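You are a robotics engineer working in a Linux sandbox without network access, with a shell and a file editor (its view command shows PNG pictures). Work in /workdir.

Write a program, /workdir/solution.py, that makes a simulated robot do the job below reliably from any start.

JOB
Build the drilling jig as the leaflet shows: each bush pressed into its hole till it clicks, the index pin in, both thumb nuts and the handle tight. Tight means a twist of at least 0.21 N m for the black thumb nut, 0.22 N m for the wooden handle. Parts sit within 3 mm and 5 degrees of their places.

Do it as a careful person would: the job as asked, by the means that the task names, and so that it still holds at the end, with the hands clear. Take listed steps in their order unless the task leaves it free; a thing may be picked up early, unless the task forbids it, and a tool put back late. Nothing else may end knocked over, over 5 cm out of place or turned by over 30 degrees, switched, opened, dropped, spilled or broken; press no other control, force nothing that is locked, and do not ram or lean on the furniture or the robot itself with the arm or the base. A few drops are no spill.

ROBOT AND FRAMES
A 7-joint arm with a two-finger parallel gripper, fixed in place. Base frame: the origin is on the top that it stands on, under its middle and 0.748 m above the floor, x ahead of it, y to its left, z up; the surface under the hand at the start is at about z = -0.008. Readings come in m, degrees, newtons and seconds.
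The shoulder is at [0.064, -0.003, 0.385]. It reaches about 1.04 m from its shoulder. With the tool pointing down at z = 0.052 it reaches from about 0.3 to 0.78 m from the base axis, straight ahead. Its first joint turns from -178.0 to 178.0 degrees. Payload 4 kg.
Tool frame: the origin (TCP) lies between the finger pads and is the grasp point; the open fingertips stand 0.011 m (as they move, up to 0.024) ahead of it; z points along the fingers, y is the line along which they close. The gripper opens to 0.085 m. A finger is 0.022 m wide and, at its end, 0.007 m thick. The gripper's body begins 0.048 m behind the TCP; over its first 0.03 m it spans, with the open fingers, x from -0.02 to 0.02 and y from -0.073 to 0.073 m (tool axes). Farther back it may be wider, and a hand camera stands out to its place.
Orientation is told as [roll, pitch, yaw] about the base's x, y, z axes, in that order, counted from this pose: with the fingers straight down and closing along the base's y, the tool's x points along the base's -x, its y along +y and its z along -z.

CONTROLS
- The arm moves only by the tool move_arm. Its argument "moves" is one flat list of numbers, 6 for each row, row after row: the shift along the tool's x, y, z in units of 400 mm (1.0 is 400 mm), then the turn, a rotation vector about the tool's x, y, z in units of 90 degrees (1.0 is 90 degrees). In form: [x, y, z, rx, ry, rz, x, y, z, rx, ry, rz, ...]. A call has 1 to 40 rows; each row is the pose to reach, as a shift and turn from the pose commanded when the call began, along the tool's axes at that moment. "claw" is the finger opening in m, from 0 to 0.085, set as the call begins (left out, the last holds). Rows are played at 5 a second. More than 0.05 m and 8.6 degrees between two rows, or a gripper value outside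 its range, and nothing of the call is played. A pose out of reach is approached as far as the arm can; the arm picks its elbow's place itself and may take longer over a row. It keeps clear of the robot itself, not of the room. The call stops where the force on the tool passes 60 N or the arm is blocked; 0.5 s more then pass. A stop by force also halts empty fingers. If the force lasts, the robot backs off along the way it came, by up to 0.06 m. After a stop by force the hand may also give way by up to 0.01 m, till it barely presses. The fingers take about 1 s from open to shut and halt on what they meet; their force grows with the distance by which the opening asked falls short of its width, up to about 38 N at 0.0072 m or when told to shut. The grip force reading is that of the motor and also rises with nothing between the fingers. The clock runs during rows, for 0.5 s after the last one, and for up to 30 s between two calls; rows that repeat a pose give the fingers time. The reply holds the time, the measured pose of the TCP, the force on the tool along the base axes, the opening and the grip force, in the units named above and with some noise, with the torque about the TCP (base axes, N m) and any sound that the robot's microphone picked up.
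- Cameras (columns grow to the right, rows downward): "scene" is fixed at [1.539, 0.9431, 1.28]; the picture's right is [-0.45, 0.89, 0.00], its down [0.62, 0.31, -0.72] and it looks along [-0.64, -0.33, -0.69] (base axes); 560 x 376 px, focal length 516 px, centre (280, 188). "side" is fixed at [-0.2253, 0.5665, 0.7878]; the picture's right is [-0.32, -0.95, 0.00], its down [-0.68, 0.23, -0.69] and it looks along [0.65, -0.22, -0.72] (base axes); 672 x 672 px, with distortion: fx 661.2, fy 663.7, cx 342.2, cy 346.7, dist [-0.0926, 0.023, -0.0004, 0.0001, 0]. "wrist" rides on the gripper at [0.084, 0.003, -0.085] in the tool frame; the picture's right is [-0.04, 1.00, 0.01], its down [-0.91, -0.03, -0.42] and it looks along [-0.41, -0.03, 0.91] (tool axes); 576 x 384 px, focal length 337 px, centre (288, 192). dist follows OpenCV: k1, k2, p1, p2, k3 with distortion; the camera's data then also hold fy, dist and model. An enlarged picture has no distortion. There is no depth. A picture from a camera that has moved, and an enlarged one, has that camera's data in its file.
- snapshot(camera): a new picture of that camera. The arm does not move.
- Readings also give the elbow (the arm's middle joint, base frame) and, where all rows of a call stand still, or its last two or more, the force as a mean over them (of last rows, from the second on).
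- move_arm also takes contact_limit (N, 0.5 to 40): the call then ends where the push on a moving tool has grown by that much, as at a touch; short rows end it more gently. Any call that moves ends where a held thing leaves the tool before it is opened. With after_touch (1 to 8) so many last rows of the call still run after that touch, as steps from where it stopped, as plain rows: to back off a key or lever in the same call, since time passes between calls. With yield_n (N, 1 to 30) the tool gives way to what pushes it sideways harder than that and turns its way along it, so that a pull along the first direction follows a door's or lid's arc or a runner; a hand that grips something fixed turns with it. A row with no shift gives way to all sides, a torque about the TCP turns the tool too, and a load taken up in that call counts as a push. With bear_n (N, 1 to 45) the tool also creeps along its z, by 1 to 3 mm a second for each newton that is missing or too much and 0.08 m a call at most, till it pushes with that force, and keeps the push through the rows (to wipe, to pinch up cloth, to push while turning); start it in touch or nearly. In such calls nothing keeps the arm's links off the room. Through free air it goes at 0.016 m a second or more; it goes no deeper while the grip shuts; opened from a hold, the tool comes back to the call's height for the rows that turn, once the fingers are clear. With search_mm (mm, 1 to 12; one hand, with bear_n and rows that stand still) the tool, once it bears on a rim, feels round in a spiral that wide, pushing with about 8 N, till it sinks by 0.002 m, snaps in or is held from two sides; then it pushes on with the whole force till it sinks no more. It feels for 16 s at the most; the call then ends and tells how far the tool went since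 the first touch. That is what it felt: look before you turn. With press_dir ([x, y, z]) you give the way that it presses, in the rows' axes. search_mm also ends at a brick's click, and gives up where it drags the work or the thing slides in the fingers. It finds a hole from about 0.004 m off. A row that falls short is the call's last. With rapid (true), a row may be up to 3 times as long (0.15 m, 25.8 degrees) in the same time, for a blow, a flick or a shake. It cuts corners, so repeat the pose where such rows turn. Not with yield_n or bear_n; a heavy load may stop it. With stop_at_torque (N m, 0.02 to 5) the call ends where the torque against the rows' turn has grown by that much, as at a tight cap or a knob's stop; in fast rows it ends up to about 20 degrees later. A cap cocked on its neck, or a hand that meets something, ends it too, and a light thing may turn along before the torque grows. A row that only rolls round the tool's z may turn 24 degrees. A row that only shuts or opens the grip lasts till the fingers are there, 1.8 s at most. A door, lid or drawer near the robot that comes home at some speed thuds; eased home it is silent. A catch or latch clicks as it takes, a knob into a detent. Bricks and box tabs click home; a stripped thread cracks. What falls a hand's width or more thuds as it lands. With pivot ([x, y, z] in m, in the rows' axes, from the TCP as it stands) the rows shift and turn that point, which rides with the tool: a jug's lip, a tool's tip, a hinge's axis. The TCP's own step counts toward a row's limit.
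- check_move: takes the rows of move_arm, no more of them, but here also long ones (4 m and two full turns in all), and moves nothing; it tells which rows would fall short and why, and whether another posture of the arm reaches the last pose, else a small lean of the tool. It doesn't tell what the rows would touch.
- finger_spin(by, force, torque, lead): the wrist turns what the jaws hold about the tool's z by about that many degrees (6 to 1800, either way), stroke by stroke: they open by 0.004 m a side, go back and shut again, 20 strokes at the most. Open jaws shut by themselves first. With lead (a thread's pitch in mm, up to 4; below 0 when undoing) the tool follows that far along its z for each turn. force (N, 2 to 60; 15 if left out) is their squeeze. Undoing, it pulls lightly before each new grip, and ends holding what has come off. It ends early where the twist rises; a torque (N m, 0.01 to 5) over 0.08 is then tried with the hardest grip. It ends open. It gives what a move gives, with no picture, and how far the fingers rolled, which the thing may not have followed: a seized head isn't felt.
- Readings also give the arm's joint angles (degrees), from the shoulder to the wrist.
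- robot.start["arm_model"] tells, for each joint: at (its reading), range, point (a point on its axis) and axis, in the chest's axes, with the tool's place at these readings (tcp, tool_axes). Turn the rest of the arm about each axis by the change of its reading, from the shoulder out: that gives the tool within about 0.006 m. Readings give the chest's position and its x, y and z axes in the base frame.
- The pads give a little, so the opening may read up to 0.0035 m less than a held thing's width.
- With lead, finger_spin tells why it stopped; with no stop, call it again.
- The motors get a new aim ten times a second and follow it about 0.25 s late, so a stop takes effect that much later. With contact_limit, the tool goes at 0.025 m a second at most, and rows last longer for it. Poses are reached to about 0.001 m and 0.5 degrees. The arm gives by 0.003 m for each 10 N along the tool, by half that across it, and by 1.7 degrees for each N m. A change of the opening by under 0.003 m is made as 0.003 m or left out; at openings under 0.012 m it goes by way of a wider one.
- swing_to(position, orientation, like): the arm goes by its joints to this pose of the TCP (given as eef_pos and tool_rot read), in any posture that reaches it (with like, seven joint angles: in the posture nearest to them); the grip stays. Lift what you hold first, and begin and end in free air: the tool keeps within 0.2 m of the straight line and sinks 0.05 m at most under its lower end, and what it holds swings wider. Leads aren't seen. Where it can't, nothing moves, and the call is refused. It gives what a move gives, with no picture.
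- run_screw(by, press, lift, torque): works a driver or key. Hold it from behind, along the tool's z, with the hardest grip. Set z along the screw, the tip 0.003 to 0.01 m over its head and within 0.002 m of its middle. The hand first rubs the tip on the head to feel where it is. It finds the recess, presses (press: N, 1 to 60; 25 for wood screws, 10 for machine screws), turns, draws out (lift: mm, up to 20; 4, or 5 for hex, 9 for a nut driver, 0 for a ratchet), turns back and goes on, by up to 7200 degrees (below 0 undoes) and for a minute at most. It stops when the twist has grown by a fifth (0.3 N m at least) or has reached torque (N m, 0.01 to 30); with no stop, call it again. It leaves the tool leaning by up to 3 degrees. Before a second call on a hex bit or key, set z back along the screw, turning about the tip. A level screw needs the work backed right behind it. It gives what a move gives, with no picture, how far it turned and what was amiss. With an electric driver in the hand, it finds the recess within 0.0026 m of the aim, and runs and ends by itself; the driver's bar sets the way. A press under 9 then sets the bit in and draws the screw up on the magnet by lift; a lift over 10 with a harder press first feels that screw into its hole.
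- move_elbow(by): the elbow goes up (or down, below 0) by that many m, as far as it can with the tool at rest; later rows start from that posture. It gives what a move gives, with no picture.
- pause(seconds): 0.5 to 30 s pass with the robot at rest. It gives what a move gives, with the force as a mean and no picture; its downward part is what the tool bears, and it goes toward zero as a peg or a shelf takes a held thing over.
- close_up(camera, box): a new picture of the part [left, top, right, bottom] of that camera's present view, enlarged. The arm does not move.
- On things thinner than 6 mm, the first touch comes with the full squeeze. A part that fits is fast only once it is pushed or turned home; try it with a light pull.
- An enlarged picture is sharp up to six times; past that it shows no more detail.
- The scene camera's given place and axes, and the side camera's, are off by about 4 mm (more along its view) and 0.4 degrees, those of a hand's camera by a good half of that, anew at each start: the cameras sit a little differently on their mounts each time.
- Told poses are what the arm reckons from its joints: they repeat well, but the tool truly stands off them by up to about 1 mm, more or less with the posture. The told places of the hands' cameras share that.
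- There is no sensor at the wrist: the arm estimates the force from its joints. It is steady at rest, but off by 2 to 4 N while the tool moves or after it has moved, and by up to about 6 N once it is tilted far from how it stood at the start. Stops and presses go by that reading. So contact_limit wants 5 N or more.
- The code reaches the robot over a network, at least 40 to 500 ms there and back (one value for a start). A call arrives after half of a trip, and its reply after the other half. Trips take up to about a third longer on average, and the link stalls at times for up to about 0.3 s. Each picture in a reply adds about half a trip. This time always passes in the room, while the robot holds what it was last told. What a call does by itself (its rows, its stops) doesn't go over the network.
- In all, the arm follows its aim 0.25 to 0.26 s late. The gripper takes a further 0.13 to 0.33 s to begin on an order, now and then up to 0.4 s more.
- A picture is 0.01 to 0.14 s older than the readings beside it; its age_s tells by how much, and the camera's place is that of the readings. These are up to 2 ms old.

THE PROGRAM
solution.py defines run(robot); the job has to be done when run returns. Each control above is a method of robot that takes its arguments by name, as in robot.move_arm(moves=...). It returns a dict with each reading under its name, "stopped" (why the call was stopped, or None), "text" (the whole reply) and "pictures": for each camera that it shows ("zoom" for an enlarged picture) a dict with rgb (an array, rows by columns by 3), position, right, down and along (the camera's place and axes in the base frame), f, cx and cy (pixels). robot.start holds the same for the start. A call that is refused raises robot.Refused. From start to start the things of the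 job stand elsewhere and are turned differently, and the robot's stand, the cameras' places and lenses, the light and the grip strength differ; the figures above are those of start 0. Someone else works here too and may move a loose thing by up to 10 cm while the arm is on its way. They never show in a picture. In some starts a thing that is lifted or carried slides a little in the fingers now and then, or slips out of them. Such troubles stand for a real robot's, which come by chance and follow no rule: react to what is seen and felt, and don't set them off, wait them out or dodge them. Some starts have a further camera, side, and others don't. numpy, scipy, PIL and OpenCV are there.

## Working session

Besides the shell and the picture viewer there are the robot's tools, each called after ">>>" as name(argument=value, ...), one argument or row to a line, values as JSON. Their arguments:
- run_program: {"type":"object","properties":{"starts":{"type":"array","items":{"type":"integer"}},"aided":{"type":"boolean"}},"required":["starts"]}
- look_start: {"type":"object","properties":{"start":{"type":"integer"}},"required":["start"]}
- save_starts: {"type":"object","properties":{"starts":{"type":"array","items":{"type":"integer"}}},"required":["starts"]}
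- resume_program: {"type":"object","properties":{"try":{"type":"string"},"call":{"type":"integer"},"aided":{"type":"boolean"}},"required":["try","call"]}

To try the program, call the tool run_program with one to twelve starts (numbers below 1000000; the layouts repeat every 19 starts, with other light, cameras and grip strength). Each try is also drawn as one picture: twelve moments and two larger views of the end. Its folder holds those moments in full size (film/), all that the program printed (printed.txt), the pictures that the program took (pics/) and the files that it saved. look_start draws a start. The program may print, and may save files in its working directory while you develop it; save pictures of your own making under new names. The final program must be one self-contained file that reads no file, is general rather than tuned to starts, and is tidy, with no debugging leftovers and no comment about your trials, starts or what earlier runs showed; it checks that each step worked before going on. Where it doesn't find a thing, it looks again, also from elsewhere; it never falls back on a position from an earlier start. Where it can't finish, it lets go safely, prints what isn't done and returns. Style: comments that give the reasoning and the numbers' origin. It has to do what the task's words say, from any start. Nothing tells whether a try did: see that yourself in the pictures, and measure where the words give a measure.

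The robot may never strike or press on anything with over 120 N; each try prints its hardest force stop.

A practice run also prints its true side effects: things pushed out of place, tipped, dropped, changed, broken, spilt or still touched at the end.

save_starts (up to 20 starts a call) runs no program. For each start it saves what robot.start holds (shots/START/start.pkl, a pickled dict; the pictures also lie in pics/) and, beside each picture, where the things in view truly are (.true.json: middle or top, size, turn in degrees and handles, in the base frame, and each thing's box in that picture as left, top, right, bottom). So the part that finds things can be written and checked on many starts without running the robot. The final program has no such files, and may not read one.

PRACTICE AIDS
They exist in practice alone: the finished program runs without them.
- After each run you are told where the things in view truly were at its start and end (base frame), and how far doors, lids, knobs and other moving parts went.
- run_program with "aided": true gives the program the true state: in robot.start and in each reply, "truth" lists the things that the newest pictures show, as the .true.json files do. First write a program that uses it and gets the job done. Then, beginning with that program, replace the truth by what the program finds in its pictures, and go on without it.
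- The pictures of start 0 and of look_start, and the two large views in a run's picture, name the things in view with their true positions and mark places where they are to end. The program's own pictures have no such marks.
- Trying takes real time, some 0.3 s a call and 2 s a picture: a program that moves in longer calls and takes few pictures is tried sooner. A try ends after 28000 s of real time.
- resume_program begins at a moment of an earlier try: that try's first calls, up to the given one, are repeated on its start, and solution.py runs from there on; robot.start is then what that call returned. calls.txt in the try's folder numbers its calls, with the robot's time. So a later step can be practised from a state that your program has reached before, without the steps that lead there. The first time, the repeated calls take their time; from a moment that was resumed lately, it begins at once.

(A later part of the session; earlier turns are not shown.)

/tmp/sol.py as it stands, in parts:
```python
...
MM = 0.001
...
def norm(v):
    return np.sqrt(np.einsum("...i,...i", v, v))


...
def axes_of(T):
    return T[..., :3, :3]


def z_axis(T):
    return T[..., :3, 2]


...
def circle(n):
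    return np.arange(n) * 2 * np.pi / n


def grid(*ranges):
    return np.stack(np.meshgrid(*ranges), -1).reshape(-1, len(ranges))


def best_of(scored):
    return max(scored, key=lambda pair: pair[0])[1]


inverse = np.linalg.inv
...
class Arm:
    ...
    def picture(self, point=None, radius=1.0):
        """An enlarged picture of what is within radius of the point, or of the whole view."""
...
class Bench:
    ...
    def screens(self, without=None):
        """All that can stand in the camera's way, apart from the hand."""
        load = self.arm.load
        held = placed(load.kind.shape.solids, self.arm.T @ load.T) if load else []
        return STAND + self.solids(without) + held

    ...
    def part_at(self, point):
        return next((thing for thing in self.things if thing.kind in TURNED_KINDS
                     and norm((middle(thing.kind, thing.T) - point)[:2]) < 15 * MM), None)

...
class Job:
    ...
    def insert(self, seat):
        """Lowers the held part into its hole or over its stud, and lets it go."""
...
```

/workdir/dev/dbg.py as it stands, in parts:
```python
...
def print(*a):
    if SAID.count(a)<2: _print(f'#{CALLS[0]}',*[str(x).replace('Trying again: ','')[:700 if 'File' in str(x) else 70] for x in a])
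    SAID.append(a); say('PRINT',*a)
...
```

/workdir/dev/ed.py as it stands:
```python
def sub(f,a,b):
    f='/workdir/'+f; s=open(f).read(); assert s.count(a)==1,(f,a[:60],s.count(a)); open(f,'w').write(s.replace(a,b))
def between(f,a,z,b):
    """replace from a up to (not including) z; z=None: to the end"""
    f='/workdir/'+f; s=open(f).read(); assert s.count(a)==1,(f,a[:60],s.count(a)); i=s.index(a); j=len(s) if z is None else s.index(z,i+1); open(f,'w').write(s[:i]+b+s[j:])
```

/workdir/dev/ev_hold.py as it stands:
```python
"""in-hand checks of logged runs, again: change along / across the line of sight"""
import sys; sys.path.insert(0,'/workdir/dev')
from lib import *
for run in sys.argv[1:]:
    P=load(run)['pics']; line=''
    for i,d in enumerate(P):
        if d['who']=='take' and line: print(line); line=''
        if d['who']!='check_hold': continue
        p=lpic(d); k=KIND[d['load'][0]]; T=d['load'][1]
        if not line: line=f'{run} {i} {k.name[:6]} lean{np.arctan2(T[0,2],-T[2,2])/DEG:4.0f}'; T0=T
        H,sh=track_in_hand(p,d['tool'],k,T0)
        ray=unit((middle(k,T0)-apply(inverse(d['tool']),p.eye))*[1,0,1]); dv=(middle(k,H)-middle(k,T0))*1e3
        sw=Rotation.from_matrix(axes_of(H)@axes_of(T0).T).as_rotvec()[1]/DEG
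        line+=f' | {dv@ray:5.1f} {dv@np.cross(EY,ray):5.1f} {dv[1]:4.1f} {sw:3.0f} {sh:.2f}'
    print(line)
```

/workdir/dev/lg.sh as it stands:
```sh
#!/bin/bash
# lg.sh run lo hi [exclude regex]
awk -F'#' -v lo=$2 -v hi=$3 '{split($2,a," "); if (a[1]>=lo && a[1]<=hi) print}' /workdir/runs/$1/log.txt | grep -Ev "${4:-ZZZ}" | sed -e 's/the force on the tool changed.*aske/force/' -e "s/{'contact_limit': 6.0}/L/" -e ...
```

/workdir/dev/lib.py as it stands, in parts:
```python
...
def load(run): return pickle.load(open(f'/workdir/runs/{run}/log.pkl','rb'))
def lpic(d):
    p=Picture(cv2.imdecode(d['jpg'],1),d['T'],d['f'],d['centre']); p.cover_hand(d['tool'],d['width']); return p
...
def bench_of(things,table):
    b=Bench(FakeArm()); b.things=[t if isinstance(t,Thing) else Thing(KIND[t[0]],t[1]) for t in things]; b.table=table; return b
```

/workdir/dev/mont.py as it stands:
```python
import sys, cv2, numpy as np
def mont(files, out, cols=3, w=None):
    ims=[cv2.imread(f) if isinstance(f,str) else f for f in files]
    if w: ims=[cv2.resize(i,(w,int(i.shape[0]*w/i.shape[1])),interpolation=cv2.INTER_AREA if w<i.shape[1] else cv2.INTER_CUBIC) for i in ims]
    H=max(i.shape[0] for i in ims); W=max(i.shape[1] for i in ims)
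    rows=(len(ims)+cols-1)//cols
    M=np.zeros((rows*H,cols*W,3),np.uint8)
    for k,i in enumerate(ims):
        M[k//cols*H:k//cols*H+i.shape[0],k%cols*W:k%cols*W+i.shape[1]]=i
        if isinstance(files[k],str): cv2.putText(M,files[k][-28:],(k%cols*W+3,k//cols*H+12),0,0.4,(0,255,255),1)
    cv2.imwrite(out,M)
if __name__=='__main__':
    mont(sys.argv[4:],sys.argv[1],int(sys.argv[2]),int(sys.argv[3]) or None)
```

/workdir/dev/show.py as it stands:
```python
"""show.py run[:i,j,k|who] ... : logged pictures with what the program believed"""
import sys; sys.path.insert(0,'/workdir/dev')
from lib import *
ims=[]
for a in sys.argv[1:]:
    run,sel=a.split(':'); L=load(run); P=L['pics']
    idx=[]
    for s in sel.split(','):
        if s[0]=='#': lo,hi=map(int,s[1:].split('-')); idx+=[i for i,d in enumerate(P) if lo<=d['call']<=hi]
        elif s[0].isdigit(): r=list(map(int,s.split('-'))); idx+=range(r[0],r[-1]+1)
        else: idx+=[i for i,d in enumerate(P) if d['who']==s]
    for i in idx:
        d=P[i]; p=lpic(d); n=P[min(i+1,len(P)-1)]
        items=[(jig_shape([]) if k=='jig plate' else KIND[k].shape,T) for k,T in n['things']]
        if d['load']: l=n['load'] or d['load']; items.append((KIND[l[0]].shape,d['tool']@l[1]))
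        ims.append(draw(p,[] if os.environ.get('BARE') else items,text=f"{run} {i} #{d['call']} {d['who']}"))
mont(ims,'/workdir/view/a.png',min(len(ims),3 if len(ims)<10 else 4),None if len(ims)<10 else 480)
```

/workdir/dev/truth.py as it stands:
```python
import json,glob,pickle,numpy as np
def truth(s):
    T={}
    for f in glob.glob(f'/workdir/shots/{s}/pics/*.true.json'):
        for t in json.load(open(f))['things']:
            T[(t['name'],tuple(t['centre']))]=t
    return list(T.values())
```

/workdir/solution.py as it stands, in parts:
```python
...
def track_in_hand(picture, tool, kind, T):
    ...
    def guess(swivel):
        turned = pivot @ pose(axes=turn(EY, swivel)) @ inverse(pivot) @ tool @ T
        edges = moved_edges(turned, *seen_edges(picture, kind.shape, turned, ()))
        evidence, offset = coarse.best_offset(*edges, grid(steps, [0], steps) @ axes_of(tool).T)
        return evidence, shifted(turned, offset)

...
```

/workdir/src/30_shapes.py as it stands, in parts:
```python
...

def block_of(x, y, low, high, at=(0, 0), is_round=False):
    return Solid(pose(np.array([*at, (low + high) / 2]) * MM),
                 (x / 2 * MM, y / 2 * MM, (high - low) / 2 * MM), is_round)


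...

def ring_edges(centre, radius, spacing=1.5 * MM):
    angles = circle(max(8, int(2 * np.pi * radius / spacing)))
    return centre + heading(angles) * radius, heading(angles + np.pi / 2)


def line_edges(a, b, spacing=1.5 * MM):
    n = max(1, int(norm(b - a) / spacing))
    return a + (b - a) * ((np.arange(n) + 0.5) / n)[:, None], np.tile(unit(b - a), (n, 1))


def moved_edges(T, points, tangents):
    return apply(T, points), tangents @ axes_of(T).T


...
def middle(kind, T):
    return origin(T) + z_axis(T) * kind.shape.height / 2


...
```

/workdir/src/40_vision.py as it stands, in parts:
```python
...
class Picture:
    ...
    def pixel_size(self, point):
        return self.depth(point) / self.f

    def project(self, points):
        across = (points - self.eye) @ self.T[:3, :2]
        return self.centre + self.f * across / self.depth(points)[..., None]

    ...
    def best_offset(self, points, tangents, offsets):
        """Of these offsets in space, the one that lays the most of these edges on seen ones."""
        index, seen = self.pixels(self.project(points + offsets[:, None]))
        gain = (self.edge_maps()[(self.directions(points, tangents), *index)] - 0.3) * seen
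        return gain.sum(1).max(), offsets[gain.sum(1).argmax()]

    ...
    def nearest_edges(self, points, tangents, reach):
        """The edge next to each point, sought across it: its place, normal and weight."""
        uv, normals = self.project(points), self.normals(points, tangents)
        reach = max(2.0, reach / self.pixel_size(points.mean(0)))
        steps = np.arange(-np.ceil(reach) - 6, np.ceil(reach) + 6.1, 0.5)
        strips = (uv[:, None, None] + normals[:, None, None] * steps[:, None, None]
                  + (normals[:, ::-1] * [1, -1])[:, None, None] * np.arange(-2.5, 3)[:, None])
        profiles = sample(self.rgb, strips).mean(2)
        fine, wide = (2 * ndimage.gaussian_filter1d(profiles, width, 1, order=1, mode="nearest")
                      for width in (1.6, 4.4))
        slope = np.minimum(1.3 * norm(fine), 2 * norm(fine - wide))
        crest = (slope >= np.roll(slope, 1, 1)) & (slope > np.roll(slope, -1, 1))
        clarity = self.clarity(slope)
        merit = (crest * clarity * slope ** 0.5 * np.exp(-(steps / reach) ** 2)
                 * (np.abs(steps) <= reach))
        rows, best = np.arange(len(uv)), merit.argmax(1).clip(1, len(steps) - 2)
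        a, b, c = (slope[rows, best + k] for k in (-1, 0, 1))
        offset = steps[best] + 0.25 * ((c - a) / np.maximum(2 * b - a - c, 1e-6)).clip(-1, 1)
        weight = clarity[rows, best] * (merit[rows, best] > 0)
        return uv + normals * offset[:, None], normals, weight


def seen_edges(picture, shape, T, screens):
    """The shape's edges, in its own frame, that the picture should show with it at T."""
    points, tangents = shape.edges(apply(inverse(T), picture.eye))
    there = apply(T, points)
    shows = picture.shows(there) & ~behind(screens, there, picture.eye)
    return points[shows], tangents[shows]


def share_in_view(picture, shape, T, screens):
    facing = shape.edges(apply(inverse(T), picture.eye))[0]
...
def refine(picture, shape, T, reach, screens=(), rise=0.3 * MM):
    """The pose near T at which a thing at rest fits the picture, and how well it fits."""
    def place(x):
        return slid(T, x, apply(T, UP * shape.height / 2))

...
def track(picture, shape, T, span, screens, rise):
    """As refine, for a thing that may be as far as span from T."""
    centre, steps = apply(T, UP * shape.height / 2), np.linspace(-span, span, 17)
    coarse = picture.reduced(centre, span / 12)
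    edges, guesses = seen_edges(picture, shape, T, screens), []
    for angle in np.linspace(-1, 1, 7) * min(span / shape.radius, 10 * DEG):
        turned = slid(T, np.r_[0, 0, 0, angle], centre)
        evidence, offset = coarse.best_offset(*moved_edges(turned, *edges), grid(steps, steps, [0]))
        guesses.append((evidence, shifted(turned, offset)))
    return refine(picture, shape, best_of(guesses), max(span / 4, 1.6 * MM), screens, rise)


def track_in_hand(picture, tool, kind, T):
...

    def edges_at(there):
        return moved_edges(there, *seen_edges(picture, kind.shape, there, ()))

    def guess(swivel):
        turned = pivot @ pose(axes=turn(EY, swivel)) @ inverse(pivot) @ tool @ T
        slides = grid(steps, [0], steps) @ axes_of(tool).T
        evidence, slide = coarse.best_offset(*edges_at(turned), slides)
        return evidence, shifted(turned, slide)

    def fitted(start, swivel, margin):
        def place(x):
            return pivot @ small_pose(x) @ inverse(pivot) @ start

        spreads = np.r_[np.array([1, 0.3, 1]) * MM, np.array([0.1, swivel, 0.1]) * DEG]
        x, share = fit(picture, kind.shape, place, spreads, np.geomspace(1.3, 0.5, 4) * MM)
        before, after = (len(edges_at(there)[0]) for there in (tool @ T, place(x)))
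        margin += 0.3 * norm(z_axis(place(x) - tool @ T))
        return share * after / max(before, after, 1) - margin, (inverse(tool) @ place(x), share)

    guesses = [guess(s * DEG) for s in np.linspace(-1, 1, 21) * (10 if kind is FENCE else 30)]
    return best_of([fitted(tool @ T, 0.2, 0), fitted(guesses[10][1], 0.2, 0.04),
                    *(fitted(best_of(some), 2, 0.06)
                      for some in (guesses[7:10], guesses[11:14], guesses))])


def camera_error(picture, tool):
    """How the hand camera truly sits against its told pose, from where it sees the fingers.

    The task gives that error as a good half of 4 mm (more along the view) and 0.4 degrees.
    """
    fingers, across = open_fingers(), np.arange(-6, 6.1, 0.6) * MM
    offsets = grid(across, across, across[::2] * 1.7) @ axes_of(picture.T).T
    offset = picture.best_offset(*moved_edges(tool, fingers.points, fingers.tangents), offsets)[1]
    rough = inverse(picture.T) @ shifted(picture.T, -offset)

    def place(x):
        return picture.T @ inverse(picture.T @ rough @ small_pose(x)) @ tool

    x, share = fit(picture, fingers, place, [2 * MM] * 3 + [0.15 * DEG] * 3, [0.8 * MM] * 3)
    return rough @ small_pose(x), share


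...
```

```bash
cd /workdir && python - <<'E'
import sys; sys.path.insert(0,'dev')
from ed import *
sub('src/40_vision.py','''        before, after = (len(edges_at(there)[0]) for there in (tool @ T, place(x)))
        margin += 0.3 * norm(z_axis(place(x) - tool @ T))
        return share * after / max(before, after, 1) - margin, (inverse(tool) @ place(x), share)
''','''        margin += 0.3 * norm(z_axis(place(x) - tool @ T))
        evidence = share and picture.evidence(*edges_at(place(x)))
        return evidence * (1 - margin), (inverse(tool) @ place(x), share)
''')
sub('src/40_vision.py','''        return uv + normals * offset[:, None], normals, weight

''','''        return uv + normals * offset[:, None], normals, weight

    def evidence(self, points, tangents):
        """How much seen edge these edges lie on exactly. Those that coincide count once."""
        seen, normals, clarity = self.nearest_edges(points, tangents, 0.5 * MM)
        uv, scale = self.project(points), self.pixel_size(points.mean(0))
        apart = (uv[:, None] - uv) * scale
        in_line = np.abs((apart * normals).sum(-1)) < 0.4 * MM
        twins = (in_line * (1 - norm(apart) / EDGE_PIECE).clip(0)).sum(0)
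        return ((clarity * (norm(seen - uv) * scale < 0.25 * MM) - 0.3) / twins).sum()

''')
sub('src/30_shapes.py','''def ring_edges(centre, radius, spacing=1.5 * MM):
    angles = circle(max(8, int(2 * np.pi * radius / spacing)))''','''def ring_edges(centre, radius):
    angles = circle(max(8, int(2 * np.pi * radius / EDGE_PIECE)))''')
sub('src/30_shapes.py','def line_edges(a, b, spacing=1.5 * MM):','def line_edges(a, b, spacing=EDGE_PIECE):')
sub('src/30_shapes.py','''-----


def block_of''','''-----

EDGE_PIECE = 1.5 * MM  # edges are kept as points and tangents so far apart


def block_of''')
E
export OMP_NUM_THREADS=1; (python dev/ev_hold.py 014_start2 014_start6 014_start1 014_start3 014_start12 > /tmp/h1 &  python dev/ev_hold.py 014_start7 014_start11 014_start5 014_start14 014_start4 >/tmp/h2; wait); cat /tmp/h1 /tmp/h2 | grep -v index | grep -E " -?[1-9][0-9]* [01]\.[0-9][0-9]| 0\.[4-7][0-9]( |$)|\| +-?([1-9]\.[5-9]|[2-9]\.)" | cut -c5-200
```

```text
start2 38 gold b lean -40 |  -4.0   5.0  0.1  -9 0.48
start2 113 silver lean -45 |   7.7  -2.0  0.0 -23 0.93 |   7.4  -1.9  0.1 -23 0.91 |   7.4  -1.9  0.1 -23 0.90 |   7.4  -1.9  0.1 -23 0.88
start6 57 gold b lean  50 |  -2.2  -0.7 -0.0   0 0.83 |  -5.7  -2.3  0.0  -7 0.83 |  -5.6  -2.3  0.0  -7 0.84 |  -2.5  -0.7 -0.0   0 0.81 |  -0.4   1.8 -0.0  10 0.94 |  -2.5  -0.7 -0.0   0 0.80 | 
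start6 86 silver lean -45 |  -1.4  -0.3 -0.0  -1 0.97 |  -0.4  -0.2 -0.0   0 0.95
start6 119 silver lean  55 |  -0.6   0.3 -0.1   0 0.97 |  -0.8   1.2 -0.1   3 0.98 |  -0.8   1.2 -0.1   3 0.97 |  -0.8   1.2 -0.1   3 0.96 |  -1.0   1.2 -0.1   3 0.96 |  -1.0   1.2 -0.1   3 0.96 |
start6 155 fence lean   5 |  -0.6  -0.5 -0.1   0 0.92 |   2.4   1.7 -0.0   0 0.93 |   2.8   1.8 -0.1   0 1.00
start6 195 handle lean -39 |  -0.2  -0.0 -0.1   0 0.79 |  -0.5  -0.0 -0.1  -1 0.80
start3 113 thumb  lean  -5 |  -0.1  -0.2  0.0  -0 0.92 |  -0.8  -0.2  0.0   1 0.97
start3 122 thumb  lean -25 |  -1.4  -0.1  0.1   0 0.90 |   0.9  -0.2  0.1  -1 0.91
start12 41 gold b lean -35 |   0.3   1.3 -0.0  -0 1.00 |   1.1   3.3 -0.0  -2 0.97
start12 200 spacer lean  40 |  -0.4  -0.3 -0.1  -7 0.93 |  -0.3  -0.3 -0.1  -7 0.99
start12 230 handle lean -39 |  -0.6   0.2  0.0  -0 0.86 |   0.5   0.2  0.0   2 0.88
start7 78 gold b lean -50 |  -0.7   2.1  0.5   9 0.90
start11 31 gold b lean -45 |   0.3  -0.5  0.1  -0 0.96 |   0.2  -0.6  0.1  -1 0.97 |  -0.4  -0.6  0.1  -1 0.98
start11 40 gold b lean -45 |  -4.9  -0.6 -0.0  -0 0.46
start11 51 gold b lean -45 |  -0.5  -0.5 -0.0  -1 1.00 |  -0.2  -0.4 -0.0  -0 0.96
start11 82 silver lean -45 |  -0.4  -0.3  0.0   0 0.97 |  -0.6  -0.3  0.0   0 0.97 |  -1.5  -0.5  0.0  -2 0.99 |  -2.4  -0.6  0.0  -2 0.99
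start11 157 handle lean -44 |   1.2  -0.4 -0.5   2 0.80 |   0.5  -0.5 -0.5   0 0.82
start5 122 spacer lean  -5 |   1.4   0.5 -0.1  -1 0.95 |  -0.6   0.5 -0.0  -0 0.97
start5 129 spacer lean  -0 |   1.8  -0.3 -0.2  -1 0.91 |   0.0  -0.2 -0.1  -0 0.98
start5 157 handle lean -39 |   0.2   0.2  0.2   0 0.84 |   1.9   2.3  0.0   3 0.85
start4 62 gold b lean -45 |  -0.5  -0.3 -0.1  -1 1.00 |   0.0  -0.2 -0.1  -1 0.95
start4 82 silver lean -45 |  -0.3  -0.1  0.0  -0 0.98 |  -1.4  -0.3  0.1  -2 0.94
start4 110 silver lean -40 |  -5.2  -5.7  0.1  -0 0.45
start4 114 silver lean -45 |  -0.2  -0.3  0.1  -0 0.95 |  -1.1  -0.5  0.0  -2 0.95
```

```bash
cd /workdir && python - <<'E'
import sys; sys.path.insert(0,'dev')
from ed import *
sub('src/40_vision.py','''        margin += 0.3 * norm(z_axis(place(x) - tool @ T))
        evidence = share and picture.evidence(*edges_at(place(x)))
        return evidence * (1 - margin), (inverse(tool) @ place(x), share)
''','''        margin += 0.6 * norm(z_axis(place(x) - tool @ T))
        return share - margin, (inverse(tool) @ place(x), share)
''')
between('src/40_vision.py','    def evidence(self, points','def seen_edges','\n')
sub('src/40_vision.py','''    def edges_at(there):
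        return moved_edges(there, *seen_edges(picture, kind.shape, there, ()))

''','')
sub('src/40_vision.py','''        slides = grid(steps, [0], steps) @ axes_of(tool).T
        evidence, slide = coarse.best_offset(*edges_at(turned), slides)
''','''        edges = moved_edges(turned, *seen_edges(picture, kind.shape, turned, ()))
        evidence, slide = coarse.best_offset(*edges, grid(steps, [0], steps) @ axes_of(tool).T)
''')
between('src/40_vision.py','    return best_of([fitted(tool @ T','def camera_error','''    unturned, little_turned = guesses[10][1], best_of(guesses[8:13])
    return best_of([fitted(tool @ T, 0.2, 0), fitted(unturned, 0.2, 0.05),
                    fitted(little_turned, 2, 0.09), fitted(best_of(guesses), 2, 0.09)])


''')
E
export OMP_NUM_THREADS=1; (python dev/ev_hold.py 014_start2 014_start6 014_start1 014_start3 014_start12 > /tmp/h1 &  python dev/ev_hold.py 014_start7 014_start11 014_start5 014_start14 014_start4 >/tmp/h2; wait); cat /tmp/h1 /tmp/h2 | grep -v index | grep -E " -?[1-9][0-9]* [01]\.[0-9][0-9]| 0\.[4-7][0-9]( |$)|\| +-?([1-9]\.[5-9]|[2-9]\.)" | cut -c5-200
```

```text
start2 38 gold b lean -40 |  -0.9   0.4  0.1  -0 0.47
start2 113 silver lean -45 |   7.7  -2.0  0.0 -23 0.93 |   7.4  -1.9  0.1 -23 0.91 |   7.4  -1.9  0.1 -23 0.90 |   7.4  -1.9  0.1 -23 0.88
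start6 57 gold b lean  50 |  -0.7   0.4 -0.1   5 0.99 |  -2.5  -0.7 -0.0   0 0.80 |  -0.8   0.4 -0.1   5 0.99 |  -0.8   0.4 -0.0   5 0.99 |  -0.8   0.4 -0.0   5 0.99 |  -0.8   0.4 -0.1   5 0.97 | 
start6 119 silver lean  55 |  -0.6   0.3 -0.1   0 0.97 |  -0.8   1.2 -0.1   3 0.98 |  -0.8   1.2 -0.1   3 0.97 |  -0.8   1.2 -0.1   3 0.96 |  -1.0   1.2 -0.1   3 0.96 |  -1.0   1.2 -0.1   3 0.96 |
start6 155 fence lean   5 |  -0.6  -0.5 -0.1   0 0.92 |   2.4   1.7 -0.0   0 0.93 |   2.8   1.8 -0.1   0 1.00
start6 195 handle lean -39 |  -0.2  -0.0 -0.1   0 0.79 |  -0.4  -0.1 -0.1   0 0.77
start12 41 gold b lean -35 |   0.3   1.3 -0.0  -0 1.00 |   1.1   3.3 -0.0  -2 0.97
start7 78 gold b lean -50 |  -0.5   0.9  0.4   0 0.73
start11 40 gold b lean -45 |  -0.4   0.2 -0.1   0 0.42
start11 157 handle lean -44 |   0.6  -0.4 -0.5   0 0.77 |   0.5  -0.5 -0.5   0 0.82
start4 110 silver lean -40 |  -0.8   0.4  0.0  -0 0.42
```

```bash
cd /workdir && dev/lg.sh 014_start2 815 860 "identify.*None|find_flat|track pic.*(Flat|Asse)" | head -40;  dev/lg.sh 014_start12 140 165 "identify.*None|find_flat|track pic.*(Flat|Asse)|move_arm" | head -40; dev/lg.sh 014_start12 385 510 "identify.*None|find_flat|track pic.*(Flat|Asse)|move_arm|view|inspect|assemble" | head -60
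```

```text
 1334.9 #816 . move_arm L [ 197.4 -527.5 63.1] F [-1.8, 1.7, 1.5] Tz 0.23 w 0.014 stopped in row 31: the force on the tool changed by as much as was ask 
 1334.9 #816 = 1.149e-05 [0.5s]
 1334.9 #816 assemble(the spacer on the left stud)
 1334.9 #816 take(<spacer [ 490.7 -576.4 -3.2] t0.0 y-1.0>, the spacer on the left stud)
 1334.9 #816 inspect(<spacer [ 490.7 -576.4 -3.2] t0.0 y-1.0>)
 1334.9 #816 view([ 490.7 -576.4 0.8], 0.22, (30, 20, 40, 10, -15, 50, -30), of=<spacer [ 490.7 -576.4 -3.2] t0.0 y-1.0>)
 1345.0 #821 identify(pic181, [ 490.7 -576.4 -3.2], all, -) = (spacer, [ 490.7 -576.3 -3.3] t0.0 y-2.6, 0.9893) [1.2s]
 1345.0 #822 = <spacer [ 490.7 -576.3 -3.3] t0.0 y-2.6> [1.7s]
 1345.0 #822 plan(<spacer [ 490.7 -576.3 -3.3] t0.0 y-2.6>, the spacer on the left stud) = grasp 37.6 lean 45 o50 w26 hold [ 7.1 0. 29.9] t135.0 y180.0 [1.2s]
 1372.8 #830 track pic183 Turn d [-0.12 0.28 -0.02] -2.95 share 0.97
 1380.2 #835 . move_arm L [ 499.1 -562. 23.3] F [-1.0, 1.6, -1.0] Tz 0.17 w 0.05 
 1383.8 #837 PRINT Trying again: the fingers did not shut squarely on the spacer.
 1383.8 #837 assemble(the spacer on the left stud)
 1383.8 #837 take(<spacer [ 32. -592.9 -3.2] t0.0 y-1.3>, the spacer on the left stud)
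 1383.8 #837 inspect(<spacer [ 32. -592.9 -3.2] t0.0 y-1.3>)
 1383.8 #837 view([ 32. -592.9 0.8], 0.22, (30, 20, 40, 10, -15, 50, -30), of=<spacer [ 32. -592.9 -3.2] t0.0 y-1.3>)
 1393.7 #842 identify(pic184, [ 32. -592.9 -3.2], all, -) = (spacer, [ 31.9 -591.7 -3.3] t0.0 y2.9, 0.9634) [1.2s]
 1393.7 #843 = <spacer [ 31.9 -591.7 -3.3] t0.0 y2.9> [2.6s]
 1393.7 #843 plan(<spacer [ 31.9 -591.7 -3.3] t0.0 y2.9>, the spacer on the left stud) = grasp 3.0 lean 0 o50 w26 hold [ 0. 0. 25.3] t180.0 y-180.0 [0.6s]
 1400.7 #846 track pic186 Turn d [ 0.13 -0.3 -0.02] -12.21 share 0.99
 1408.1 #851 . move_arm L [ 32.7 -592.1 21.4] F [-0.9, -1.1, 2.7] Tz 0.15 w 0.0504 
 1411.4 #853 = True [3.3s]
 1411.4 #853 insert(the spacer on the left stud)
 1411.4 #854 track_in_hand pic187 ndar d [-0.08 -0.03 0.26] [-0. 0.05 0. ] share 0.97
 1411.4 #854 ROUTE 2 maxz 0.12 off 0.01 len 0.19 direct 0.17 dq 28
 1415.3 #857 track_in_hand pic188 ndar d [-0.01 -0.01 0.01] [-0. 0. 0.] share 0.94
 279.6 #145 = 0.001306 [0.3s]
 279.6 #145 press(the gold bush in hole 3)
 286.9 #151 . pause {'seconds': 0.5} [654.9 162.6 59.1] F [-9.0, -1.7, 24.4] Tz 0.02 w 0.0 
 290.2 #153 = 0.000106 [0.0s]
 290.2 #153 assemble(the gold bush in hole 8)
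 290.2 #153 take(<gold bush [ 503.9 -146.8 8.1] t90.0 y110.6>, the gold bush in hole 8)
 290.2 #153 inspect(<gold bush [ 503.9 -146.8 8.1] t90.0 y110.6>)
 290.2 #153 view([ 499. -133.7 8.1], 0.22, (30, 20, 40, 10, -15, 50, -30), of=<gold bush [ 503.9 -146.8 8.1] t90.0 y110.6>)
 296.8 #157 identify(pic45, [ 499. -133.7 -0.9], all, -) = (gold bush, [ 504.9 -146. 8.2] t90.0 y110.7, 0.9747) [1.1s]
 296.8 #158 = <gold bush [ 504.9 -146. 8.2] t90.0 y110.7> [1.5s]
 296.8 #158 plan(<gold bush [ 504.9 -146. 8.2] t90.0 y110.7>, the gold bush in hole 8) = grasp 11.5 lean 35 o42 w18 hold [-14.4 0. 32.8] t125.0 y-0.0 [0.2s]
 307.1 #162 track pic47 Turn d [-7.4 -0. 0.04] -5.42 share 0.37
 307.1 #162 PRINT Trying again: the gold bush is not where it was.
 307.1 #162 assemble(the gold bush in hole 8)
 307.1 #162 view([ 494.5 -116.8 -0.9], 0.42, (20, 30, 10, -15))
 699.0 #391 . pause {'seconds': 0.5} [730.3 102.7 59.2] F [-16.3, -1.3, 31.3] Tz 0.03 w 0.0 
 702.0 #393 = 0.000181 [0.0s]
 702.0 #393 take(<silver bush [ 572.1 -114.8 8.2] t90.0 y156.9>, the silver bush in hole 7)
 712.2 #398 identify(pic94, [ 559.2 -109.3 -0.8], all, -) = (silver bush, [ 572.6 -113.8 8.2] t90.0 y157.1, 0.9713) [1.0s]
 712.2 #399 = <silver bush [ 572.6 -113.8 8.2] t90.0 y157.1> [1.4s]
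 712.2 #399 plan(<silver bush [ 572.6 -113.8 8.2] t90.0 y157.1>, the silver bush in hole 7) = grasp 11.4 lean 45 o42 w18 hold [10.6 0. 35.2] t135.0 y180.0 [0.2s]
 729.5 #406 track pic96 Turn d [-2.2 1.22 0.03] -0.05 share 0.51
 729.5 #406 PRINT Trying again: the silver bush is not where it was.
 745.0 #414 identify(pic98, [ 557.7 -109.4 -0.9], all, -) = (silver bush, [ 571.5 -113.9 8.2] t90.0 y157.3, 0.93) [0.8s]
 745.0 #416 identify(pic100, [ 407.9 -486. -0.9], all, -) = (silver bush, [ 396.5 -487.4 8.1] t90.0 y-35.2, 0.5918) [1.2s]
 745.0 #417 identify(pic101, [ 294.5 -571.4 -0.9], all, -) = (gold bush, [ 283.2 -547.9 8.1] t90.0 y-39.6, 0.5043) [1.2s]
 745.0 #419 identify(pic103, [ 256.7 -606.4 -0.9], all, -) = (silver bush, [ 268. -632.2 8.2] t90.0 y141.6, 0.4201) [1.0s]
 745.0 #420 identify(pic104, [373.4 203.7 17.5], all, -) = (silver bush, [351.9 197.9 17.5] t0.0 y0.0, 0.4467) [1.3s]
 745.0 #421 identify(pic105, [475. 43.3 21.1], all, -) = (gold bush, [494.3 61.8 30.1] t90.0 y-127.9, 0.5633) [1.4s]
 745.0 #422 identify(pic106, [385.4 -64.5 21.1], all, -) = (gold bush, [379.9 -71. 27. ] t79.4 y7.8, 0.4222) [1.0s]
 745.0 #423 identify(pic107, [402.2 -64.5 21.1], all, -) = (gold bush, [402.4 -86.9 27. ] t79.4 y98.2, 0.4621) [1.3s]
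 745.0 #424 identify(pic108, [427.4 -33.7 21.1], all, -) = (gold bush, [407.4 -20.9 27. ] t79.4 y-26.2, 0.4162) [1.2s]
 745.0 #425 identify(pic109, [452.6 -2.9 21.1], all, -) = (gold bush, [430.5 10.1 27. ] t79.4 y-37.2, 0.4825) [1.2s]
 745.0 #425 take(<silver bush [ 571.5 -113.9 8.2] t90.0 y157.3>, the silver bush in hole 7)
 772.4 #428 identify(pic110, [ 558.6 -108.5 -0.8], all, -) = (silver bush, [ 573.1 -114.2 8.2] t90.0 y157.0, 0.9281) [1.2s]
 772.4 #429 = <silver bush [ 573.1 -114.2 8.2] t90.0 y157.0> [1.5s]
 772.4 #429 plan(<silver bush [ 573.1 -114.2 8.2] t90.0 y157.0>, the silver bush in hole 7) = grasp 11.3 lean 45 o42 w18 hold [10.6 0. 35.2] t135.0 y180.0 [0.2s]
 786.5 #435 track pic112 Turn d [-2.07 2.99 -0. ] 4.54 share 0.50
 786.5 #435 PRINT Trying again: the silver bush is not where it was.
 798.2 #441 identify(pic114, [ 316.5 -426.5 -0.9], all, -) = (gold bush, [ 290.6 -421.3 8.1] t90.0 y-20.1, 0.5908) [1.2s]
 798.2 #442 identify(pic115, [ 560.1 -108.7 -0.9], all, -) = (silver bush, [ 573.5 -114.4 8.2] t90.0 y157.1, 0.9608) [1.2s]
 798.2 #443 identify(pic116, [ 504.1 -485.3 -0.9], all, -) = (silver bush, [ 512.3 -512.8 8.1] t90.0 y-179.3, 0.5359) [1.1s]
 798.2 #444 identify(pic117, [ 291.3 -469.9 -0.9], all, -) = (gold bush, [ 271.9 -472.8 8.2] t90.0 y-18.5, 0.6913) [1.2s]
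 798.2 #445 identify(pic118, [ 280.1 -383.1 -0.9], all, -) = (thumb nut, [ 278.1 -392.8 13.6] t90.0 y141.9, 0.4146) [1.3s]
 798.2 #447 identify(pic120, [398.4 -61.9 20.6], all, -) = (gold bush, [390.6 -42.8 26.5] t79.4 y-70.4, 0.4887) [1.0s]
 798.2 #448 identify(pic121, [437.6 -95.5 20.6], all, -) = (gold bush, [440.5 -84.5 20.6] t0.0 y0.0, 0.4418) [1.1s]
 798.2 #449 identify(pic122, [475.4 29.1 20.6], all, -) = (silver bush, [465.6 24.2 29.6] t90.0 y140.4, 0.4429) [1.0s]
 798.2 #450 identify(pic123, [531.4 9.5 20.6], all, -) = (silver bush, [538.2 3.3 29.6] t90.0 y52.2, 0.4706) [1.2s]
 798.2 #450 take(<silver bush [ 573.5 -114.4 8.2] t90.0 y157.1>, the silver bush in hole 7)
 820.4 #452 identify(pic124, [ 560.6 -109. -0.8], all, -) = (silver bush, [ 573.6 -113.4 8.2] t90.0 y157.1, 0.9297) [1.2s]
 820.4 #453 = <silver bush [ 573.6 -113.4 8.2] t90.0 y157.1> [1.4s]
 820.4 #453 plan(<silver bush [ 573.6 -113.4 8.2] t90.0 y157.1>, the silver bush in hole 7) = grasp 11.5 lean 45 o42 w18 hold [10.6 0. 35.2] t135.0 y-180.0 [0.2s]
 834.6 #458 track pic126 Turn d [-2.4 2.03 -0.01] -1.99 share 0.51
 834.6 #458 PRINT Trying again: the silver bush is not where it was.
 846.2 #464 identify(pic128, [ 316.7 -429.8 -0.9], all, -) = (gold bush, [ 288.1 -425. 8.1] t90.0 y-19.0, 0.571) [1.0s]
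 846.2 #465 identify(pic129, [ 558.9 -107.8 -0.9], all, -) = (silver bush, [ 573.2 -114.4 8.2] t90.0 y157.0, 0.9509) [1.1s]
 846.2 #466 identify(pic130, [ 504.3 -483. -0.9], all, -) = (silver bush, [ 511.7 -505.9 8.1] t90.0 y-179.4, 0.5402) [1.0s]
 846.2 #467 identify(pic131, [ 280.3 -487.2 -0.9], all, -) = (gold bush, [ 270.7 -475.3 8.1] t90.0 y-18.4, 0.6748) [1.0s]
 846.2 #468 identify(pic132, [ 277.5 -382.2 -0.9], all, -) = (handle, [ 278.5 -391.8 11. ] t79.0 y-28.0, 0.4133) [1.3s]
 846.2 #470 identify(pic134, [384.5 -46.9 20.4], all, -) = (gold bush, [393.8 -41.1 26.2] t79.4 y-81.2, 0.4753) [1.0s]
 846.2 #471 identify(pic135, [437.7 -95.9 20.4], all, -) = (silver bush, [432.1 -95.1 26.2] t79.4 y-128.7, 0.4618) [1.0s]
 846.2 #472 identify(pic136, [ 439.1 -112.7 20.4], all, -) = (handle, [ 445.9 -110.4 32.1] t79.0 y136.0, 0.4801) [1.3s]
 846.2 #473 identify(pic137, [475.5 28.7 20.4], all, -) = (silver bush, [464.6 23.6 29.3] t90.0 y139.9, 0.475) [1.1s]
 846.2 #474 identify(pic138, [425.1 -31.5 20.4], all, -) = (silver bush, [415.9 -34.8 29.3] t90.0 y141.4, 0.4916) [1.1s]
 846.2 #475 identify(pic139, [488.1 -34.3 20.4], all, -) = (silver bush, [493. -33.8 29.4] t90.0 y-43.0, 0.4777) [1.5s]
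 846.2 #476 identify(pic140, [448.9 -0.7 20.4], all, -) = (gold bush, [461. -20.8 29.4] t90.0 y128.7, 0.4777) [1.2s]
 846.2 #477 identify(pic141, [462.9 -63.7 20.4], all, -) = (silver bush, [469.9 -60.8 29.4] t90.0 y-46.7, 0.4247) [1.3s]
 846.2 #477 take(<silver bush [ 573.2 -114.4 8.2] t90.0 y157.0>, the silver bush in hole 7)
 874.7 #479 identify(pic142, [ 560.3 -108.9 -0.8], all, -) = (silver bush, [ 573.5 -113.3 8.2] t90.0 y157.0, 0.9054) [1.3s]
 874.7 #480 = <silver bush [ 573.5 -113.3 8.2] t90.0 y157.0> [1.5s]
 874.7 #480 plan(<silver bush [ 573.5 -113.3 8.2] t90.0 y157.0>, the silver bush in hole 7) = grasp 11.5 lean 45 o42 w18 hold [10.6 -0. 35.2] t135.0 y180.0 [0.2s]
 890.5 #486 track pic144 Turn d [-2.89 1.02 0.06] 1.21 share 0.55
 890.5 #486 PRINT Trying again: the silver bush is not where it was.
 902.7 #492 identify(pic146, [ 332.7 -440. -0.9], all, -) = (gold bush, [ 333. -459.4 8.1] t90.0 y-19.7, 0.5784) [1.1s]
 902.7 #493 identify(pic147, [ 560.9 -108.2 -0.9], all, -) = (silver bush, [ 572.9 -114.8 8.2] t90.0 y157.1, 0.9539) [1.1s]
```

```bash
cd /workdir && BARE=1 python dev/show.py 014_start12:94,96,112,47 014_start2:182,183; dev/lg.sh 014_start2 860 900 "identify.*None|find_flat|track pic.*(Flat|Asse)|move_arm" | grep -E "plan|identify"
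```

```text
 1451.1 #877 identify(pic191, [ 490.6 -576. -3.3], all, -) = (spacer, [ 483.3 -585.7 -3.3] t0.0 y-1.2, 0.9714) [1.1s]
 1451.1 #878 plan(<spacer [ 483.3 -585.7 -3.3] t0.0 y-1.2>, the spacer on the right stud) = grasp 4.3 lean 0 o38 w26 hold [ 0. 0. 25.3] t180.0 y-180.0 [0.3s]
```

View /workdir/view/a.png

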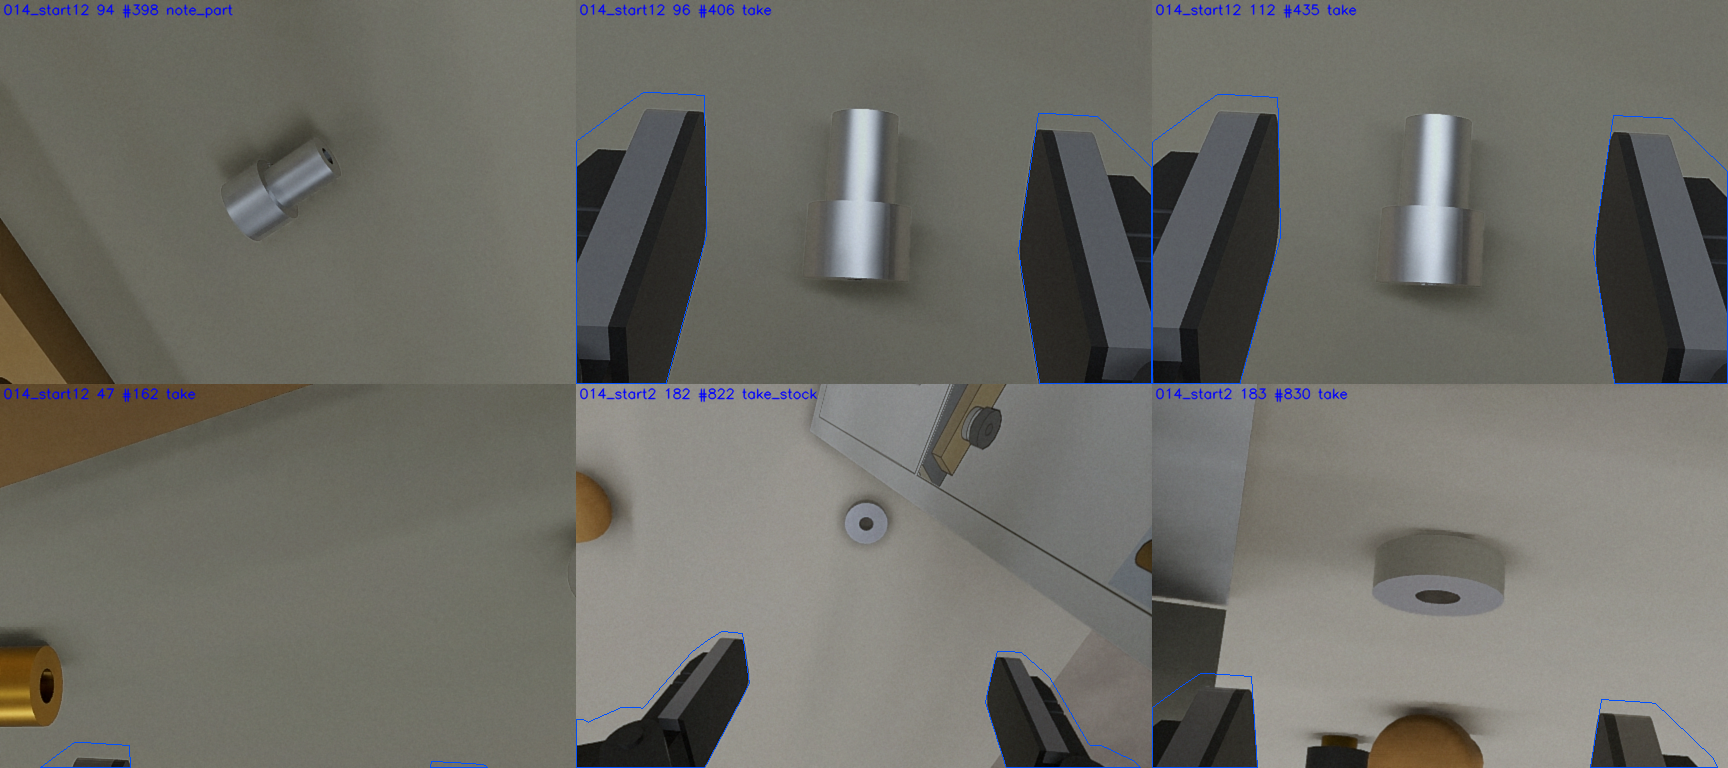

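```bash
cd /workdir && python - <<'E'
import sys; sys.path.insert(0,'dev')
from ed import *
sub('src/40_vision.py','''    return refine(picture, shape, best_of(guesses), max(span / 4, 1.6 * MM), screens, rise)
''','''    # The gleam on bright metal can outdo its outline at first sight, so T itself is tried too.
    return max(refine(picture, shape, best_of(guesses), max(span / 4, 1.6 * MM), screens, rise),
               refine(picture, shape, T, 1.2 * MM, screens, rise), key=lambda result: result[1])
''')
E
cat > dev/ev_take.py <<'E'
"""last looks before grasps, again"""
import os; os.environ['OMP_NUM_THREADS']='1'
import sys; sys.path.insert(0,'/workdir/dev')
from lib import *
S=[]
for run in sys.argv[1:]:
    P=load(run)['pics']
    for i,d in enumerate(P):
        if d['who']!='take': continue
        b=bench_of(d['things'],d['table']); th=b.part_at(d['point'])
        if not th: continue
        T,s=track(lpic(d),th.kind.shape,th.T,6*MM,b.screens(th),.3*MM); S.append(s)
        dv=(middle(th.kind,T)-middle(th.kind,th.T))*1e3
        if s<.8 or norm(dv)>1.5: print(run,i,th.kind.name,dv,round(s,2))
print(len(S),np.percentile(S,[5,10,25,50]))
E
python dev/ev_take.py $(ls runs | grep ^014)
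```

```text
014_start12 47 gold bush [-6.154  0.387  0.032] 0.37
014_start2 125 index pin [-1.618 -1.362 -0.134] 0.99
014_start2 146 index pin [-0.764 -1.772 -0.103] 0.99
014_start2 166 index pin [ 0.023 -2.119 -0.124] 1.0
014_start4 109 silver bush [1.976 0.27  0.139] 0.96
014_start6 92 silver bush [3.652 5.609 0.011] 0.2
014_start7 77 gold bush [ 1.016 -0.019  0.019] 0.73
195 [0.89  0.913 0.947 0.979]
```

```bash
cd /workdir && dev/lg.sh 014_start1 715 830 "identify.*None|find_flat|view|inspect" | sed -e 's/stopped in row.*//' | head -90
```

```text
 1439.4 #715 . move_arm L [446.8 111.8 86.3] F [-2.4, -2.6, 2.1] Tz 0.29 w 0.0 
 1439.4 #715 = -8.702e-05 [0.4s]
 1439.4 #715 assemble(the thumb nut on the right stud)
 1439.4 #715 bring_within_reach()
 1439.4 #715 take(<thumb nut [663.2 368.7 -5.7] t0.0 y0.0>, the thumb nut on the right stud)
 1448.1 #720 identify(pic155, [663.2 368.7 -5.7], all, -) = (thumb nut, [661.6 369.8 -5.8] t0.0 y-0.3, 0.9844) [1.0s]
 1448.1 #721 = <thumb nut [661.6 369.8 -5.8] t0.0 y-0.3> [1.4s]
 1448.1 #721 plan(<thumb nut [661.6 369.8 -5.8] t0.0 y-0.3>, the thumb nut on the right stud) = grasp 0.9 lean 0 o54 w30 hold [ 0. -0. 28.6] t180.0 y180.0 [0.5s]
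 1454.6 #724 track pic157 Turn d [-0.27 0.17 -0.04] 10.02 share 0.98
 1462.7 #729 . move_arm L [661.1 370.3 22. ] F [-2.8, 1.4, 0.3] Tz 0.2 w 0.0533 
 1466.0 #731 = True [2.1s]
 1466.0 #731 insert(the thumb nut on the right stud)
 1466.0 #732 track_in_hand pic158 ndar d [-0.55 0.01 -0.02] [-0. -0.01 -0. ] share 0.93
 1466.0 #732 ROUTE 2 maxz 0.13 off 0.01 len 0.2 direct 0.18 dq 48
 1471.1 #735 track_in_hand pic159 ndar d [-0.04 -0.01 0.05] [ 0. -0.02 0. ] share 0.92
 1471.1 #736 track pic160 Asse d [-0.18 0.58 -0.44] 0.02 share 0.94
 1479.2 #741 . move_arm L [577.3 221.1 83.1] F [-1.2, 1.2, 0.7] Tz 0.14 w 0.0296 
 1480.7 #743 track_in_hand pic161 ndar d [-0. -0.01 0. ] [ 0. -0.02 0. ] share 0.92
 1480.7 #744 track pic162 Asse d [ 0.21 -0.17 0.12] 0.01 share 0.95
 1488.9 #749 . move_arm L [576.7 221.9 83. ] F [-3.7, -0.1, -0.8] Tz -0.08 w 0.0296 
 1490.4 #751 track_in_hand pic163 ndar d [ 0.01 -0. -0.02] [ 0. -0.02 0. ] share 0.93
 1490.4 #752 track pic164 Asse d [-0.11 0.09 0.32] -0.0 share 0.92
 1498.7 #757 . move_arm L [577.8 219.7 83.8] F [-2.5, 0.6, -0.6] Tz 0.09 w 0.0296 
 1500.1 #759 track_in_hand pic165 ndar d [ 0.03 -0. -0.08] [ 0. -0.03 0. ] share 0.92
 1500.1 #760 track pic166 Asse d [-0.16 0.13 -0.24] -0.01 share 0.94
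 1508.3 #765 . move_arm L [575.3 220.3 83.8] F [-2.3, -1.5, -0.4] Tz -0.02 w 0.0296 
 1509.8 #767 track_in_hand pic167 ndar d [ 0.02 -0.01 -0.03] [ 0. -0.02 0. ] share 0.94
 1509.8 #768 track pic168 Asse d [ 0.18 -0.27 -0.16] -0.01 share 0.94
 1517.9 #773 . move_arm L [577.8 221.1 83.4] F [-2.9, 0.5, 0.0] Tz 0.01 w 0.0296 
 1519.3 #775 track_in_hand pic169 ndar d [-0.04 -0. 0.03] [ 0. -0.01 0. ] share 0.92
 1519.3 #776 track pic170 Asse d [-0. 0.16 0.23] 0.01 share 0.94
 1527.5 #781 . move_arm L [576.5 223.1 83.8] F [-2.8, 1.0, 1.3] Tz 0.09 w 0.0296 
 1528.7 #783 track_in_hand pic171 ndar d [-0. 0.02 -0. ] [ 0. -0.01 0. ] share 0.94
 1528.7 #784 track pic172 Asse d [ 0.08 -0.32 -0.25] 0.01 share 0.93
 1536.7 #789 . move_arm L [577.6 217.9 83.8] F [-4.1, 1.1, 0.4] Tz 0.06 w 0.0296 
 1538.0 #791 track_in_hand pic173 ndar d [-0.02 -0.01 0. ] [ 0. -0.02 0. ] share 0.93
 1538.0 #791 PRINT Trying again: the thumb nut on the right stud does not go in.
 1538.0 #791 assemble(the thumb nut on the right stud)
 1538.0 #791 put_down(the thumb nut on the right stud)
 1538.0 #791 plan(<thumb nut [498.6 -87.7 -5.7] t0.0 y60.0>, the thumb nut on the right stud) = grasp 1.0 lean 0 o54 w30 hold [ 0. -0. 28.6] t180.0 y-180.0 [0.6s]
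 1538.0 #791 ROUTE 2 maxz 0.12 off 0.03 len 0.33 direct 0.32 dq 37
 1546.3 #794 . move_arm L [498.7 -87.5 29.8] F [-1.1, -1.1, -0.5] Tz -0.08 w 0.0296 
 1548.4 #795 . move_arm L [497.7 -88. 21.4] F [-3.3, -0.2, -1.9] Tz -0.17 w 0.0296 
 1550.2 #796 bring_within_reach()
 1550.2 #796 take(<thumb nut [498.6 -87.7 -5.7] t0.0 y60.0>, the thumb nut on the right stud)
 1556.0 #800 identify(pic174, [498.6 -87.7 -5.7], all, -) = (thumb nut, [497.8 -88.4 -5.7] t0.0 y-0.0, 0.9815) [1.2s]
 1556.0 #801 track pic175 Asse d [ 0.66 -0.13 0.14] -0.09 share 0.94
 1556.0 #801 = <thumb nut [497.8 -88.4 -5.7] t0.0 y-0.0> [2.0s]
 1556.0 #801 plan(<thumb nut [497.8 -88.4 -5.7] t0.0 y-0.0>, the thumb nut on the right stud) = grasp 1.1 lean 5 o54 w30 hold [ 1. -0. 29.4] t175.0 y-180.0 [0.5s]
 1563.0 #804 track pic176 Turn d [-0.11 0.01 -0.04] 3.35 share 0.98
 1571.1 #809 . move_arm L [497.6 -89.4 23.1] F [-2.7, 0.4, -0.3] Tz 0.05 w 0.054 
 1574.6 #811 = True [2.6s]
 1574.6 #811 insert(the thumb nut on the right stud)
 1574.6 #812 track_in_hand pic177 ndar d [-0.58 -0.01 -0.05] [-0.01 -0.02 0. ] share 0.94
 1574.6 #812 ROUTE 2 maxz 0.12 off 0.03 len 0.34 direct 0.32 dq 35
 1580.1 #815 track_in_hand pic178 ndar d [-0.04 -0.01 0.09] [-0.01 -0.05 0. ] share 0.94
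 1580.1 #816 track pic179 Asse d [-0.74 0.63 0.2 ] 0.03 share 0.95
 1589.1 #821 . move_arm L [577.7 218.6 85.6] F [-3.4, 1.1, -0.7] Tz -0.09 w 0.0289 
 1590.3 #823 track_in_hand pic180 ndar d [ 0. 0. -0.02] [-0.01 -0.05 0. ] share 0.96
 1590.3 #824 track pic181 Asse d [-0.24 -0.34 -0.07] 0.0 share 0.95
 1598.8 #829 . move_arm L [577. 219.7 80.8] F [-3.2, 1.4, -1.1] Tz -0.07 w 0.0285 
 1598.8 #829 LETGO thumb nut along,across,up [0.98 0.16 7.5 ] cam slant 29 F [2.62 2.31]
 1600.3 #830 feel(the thumb nut on the right stud)
```

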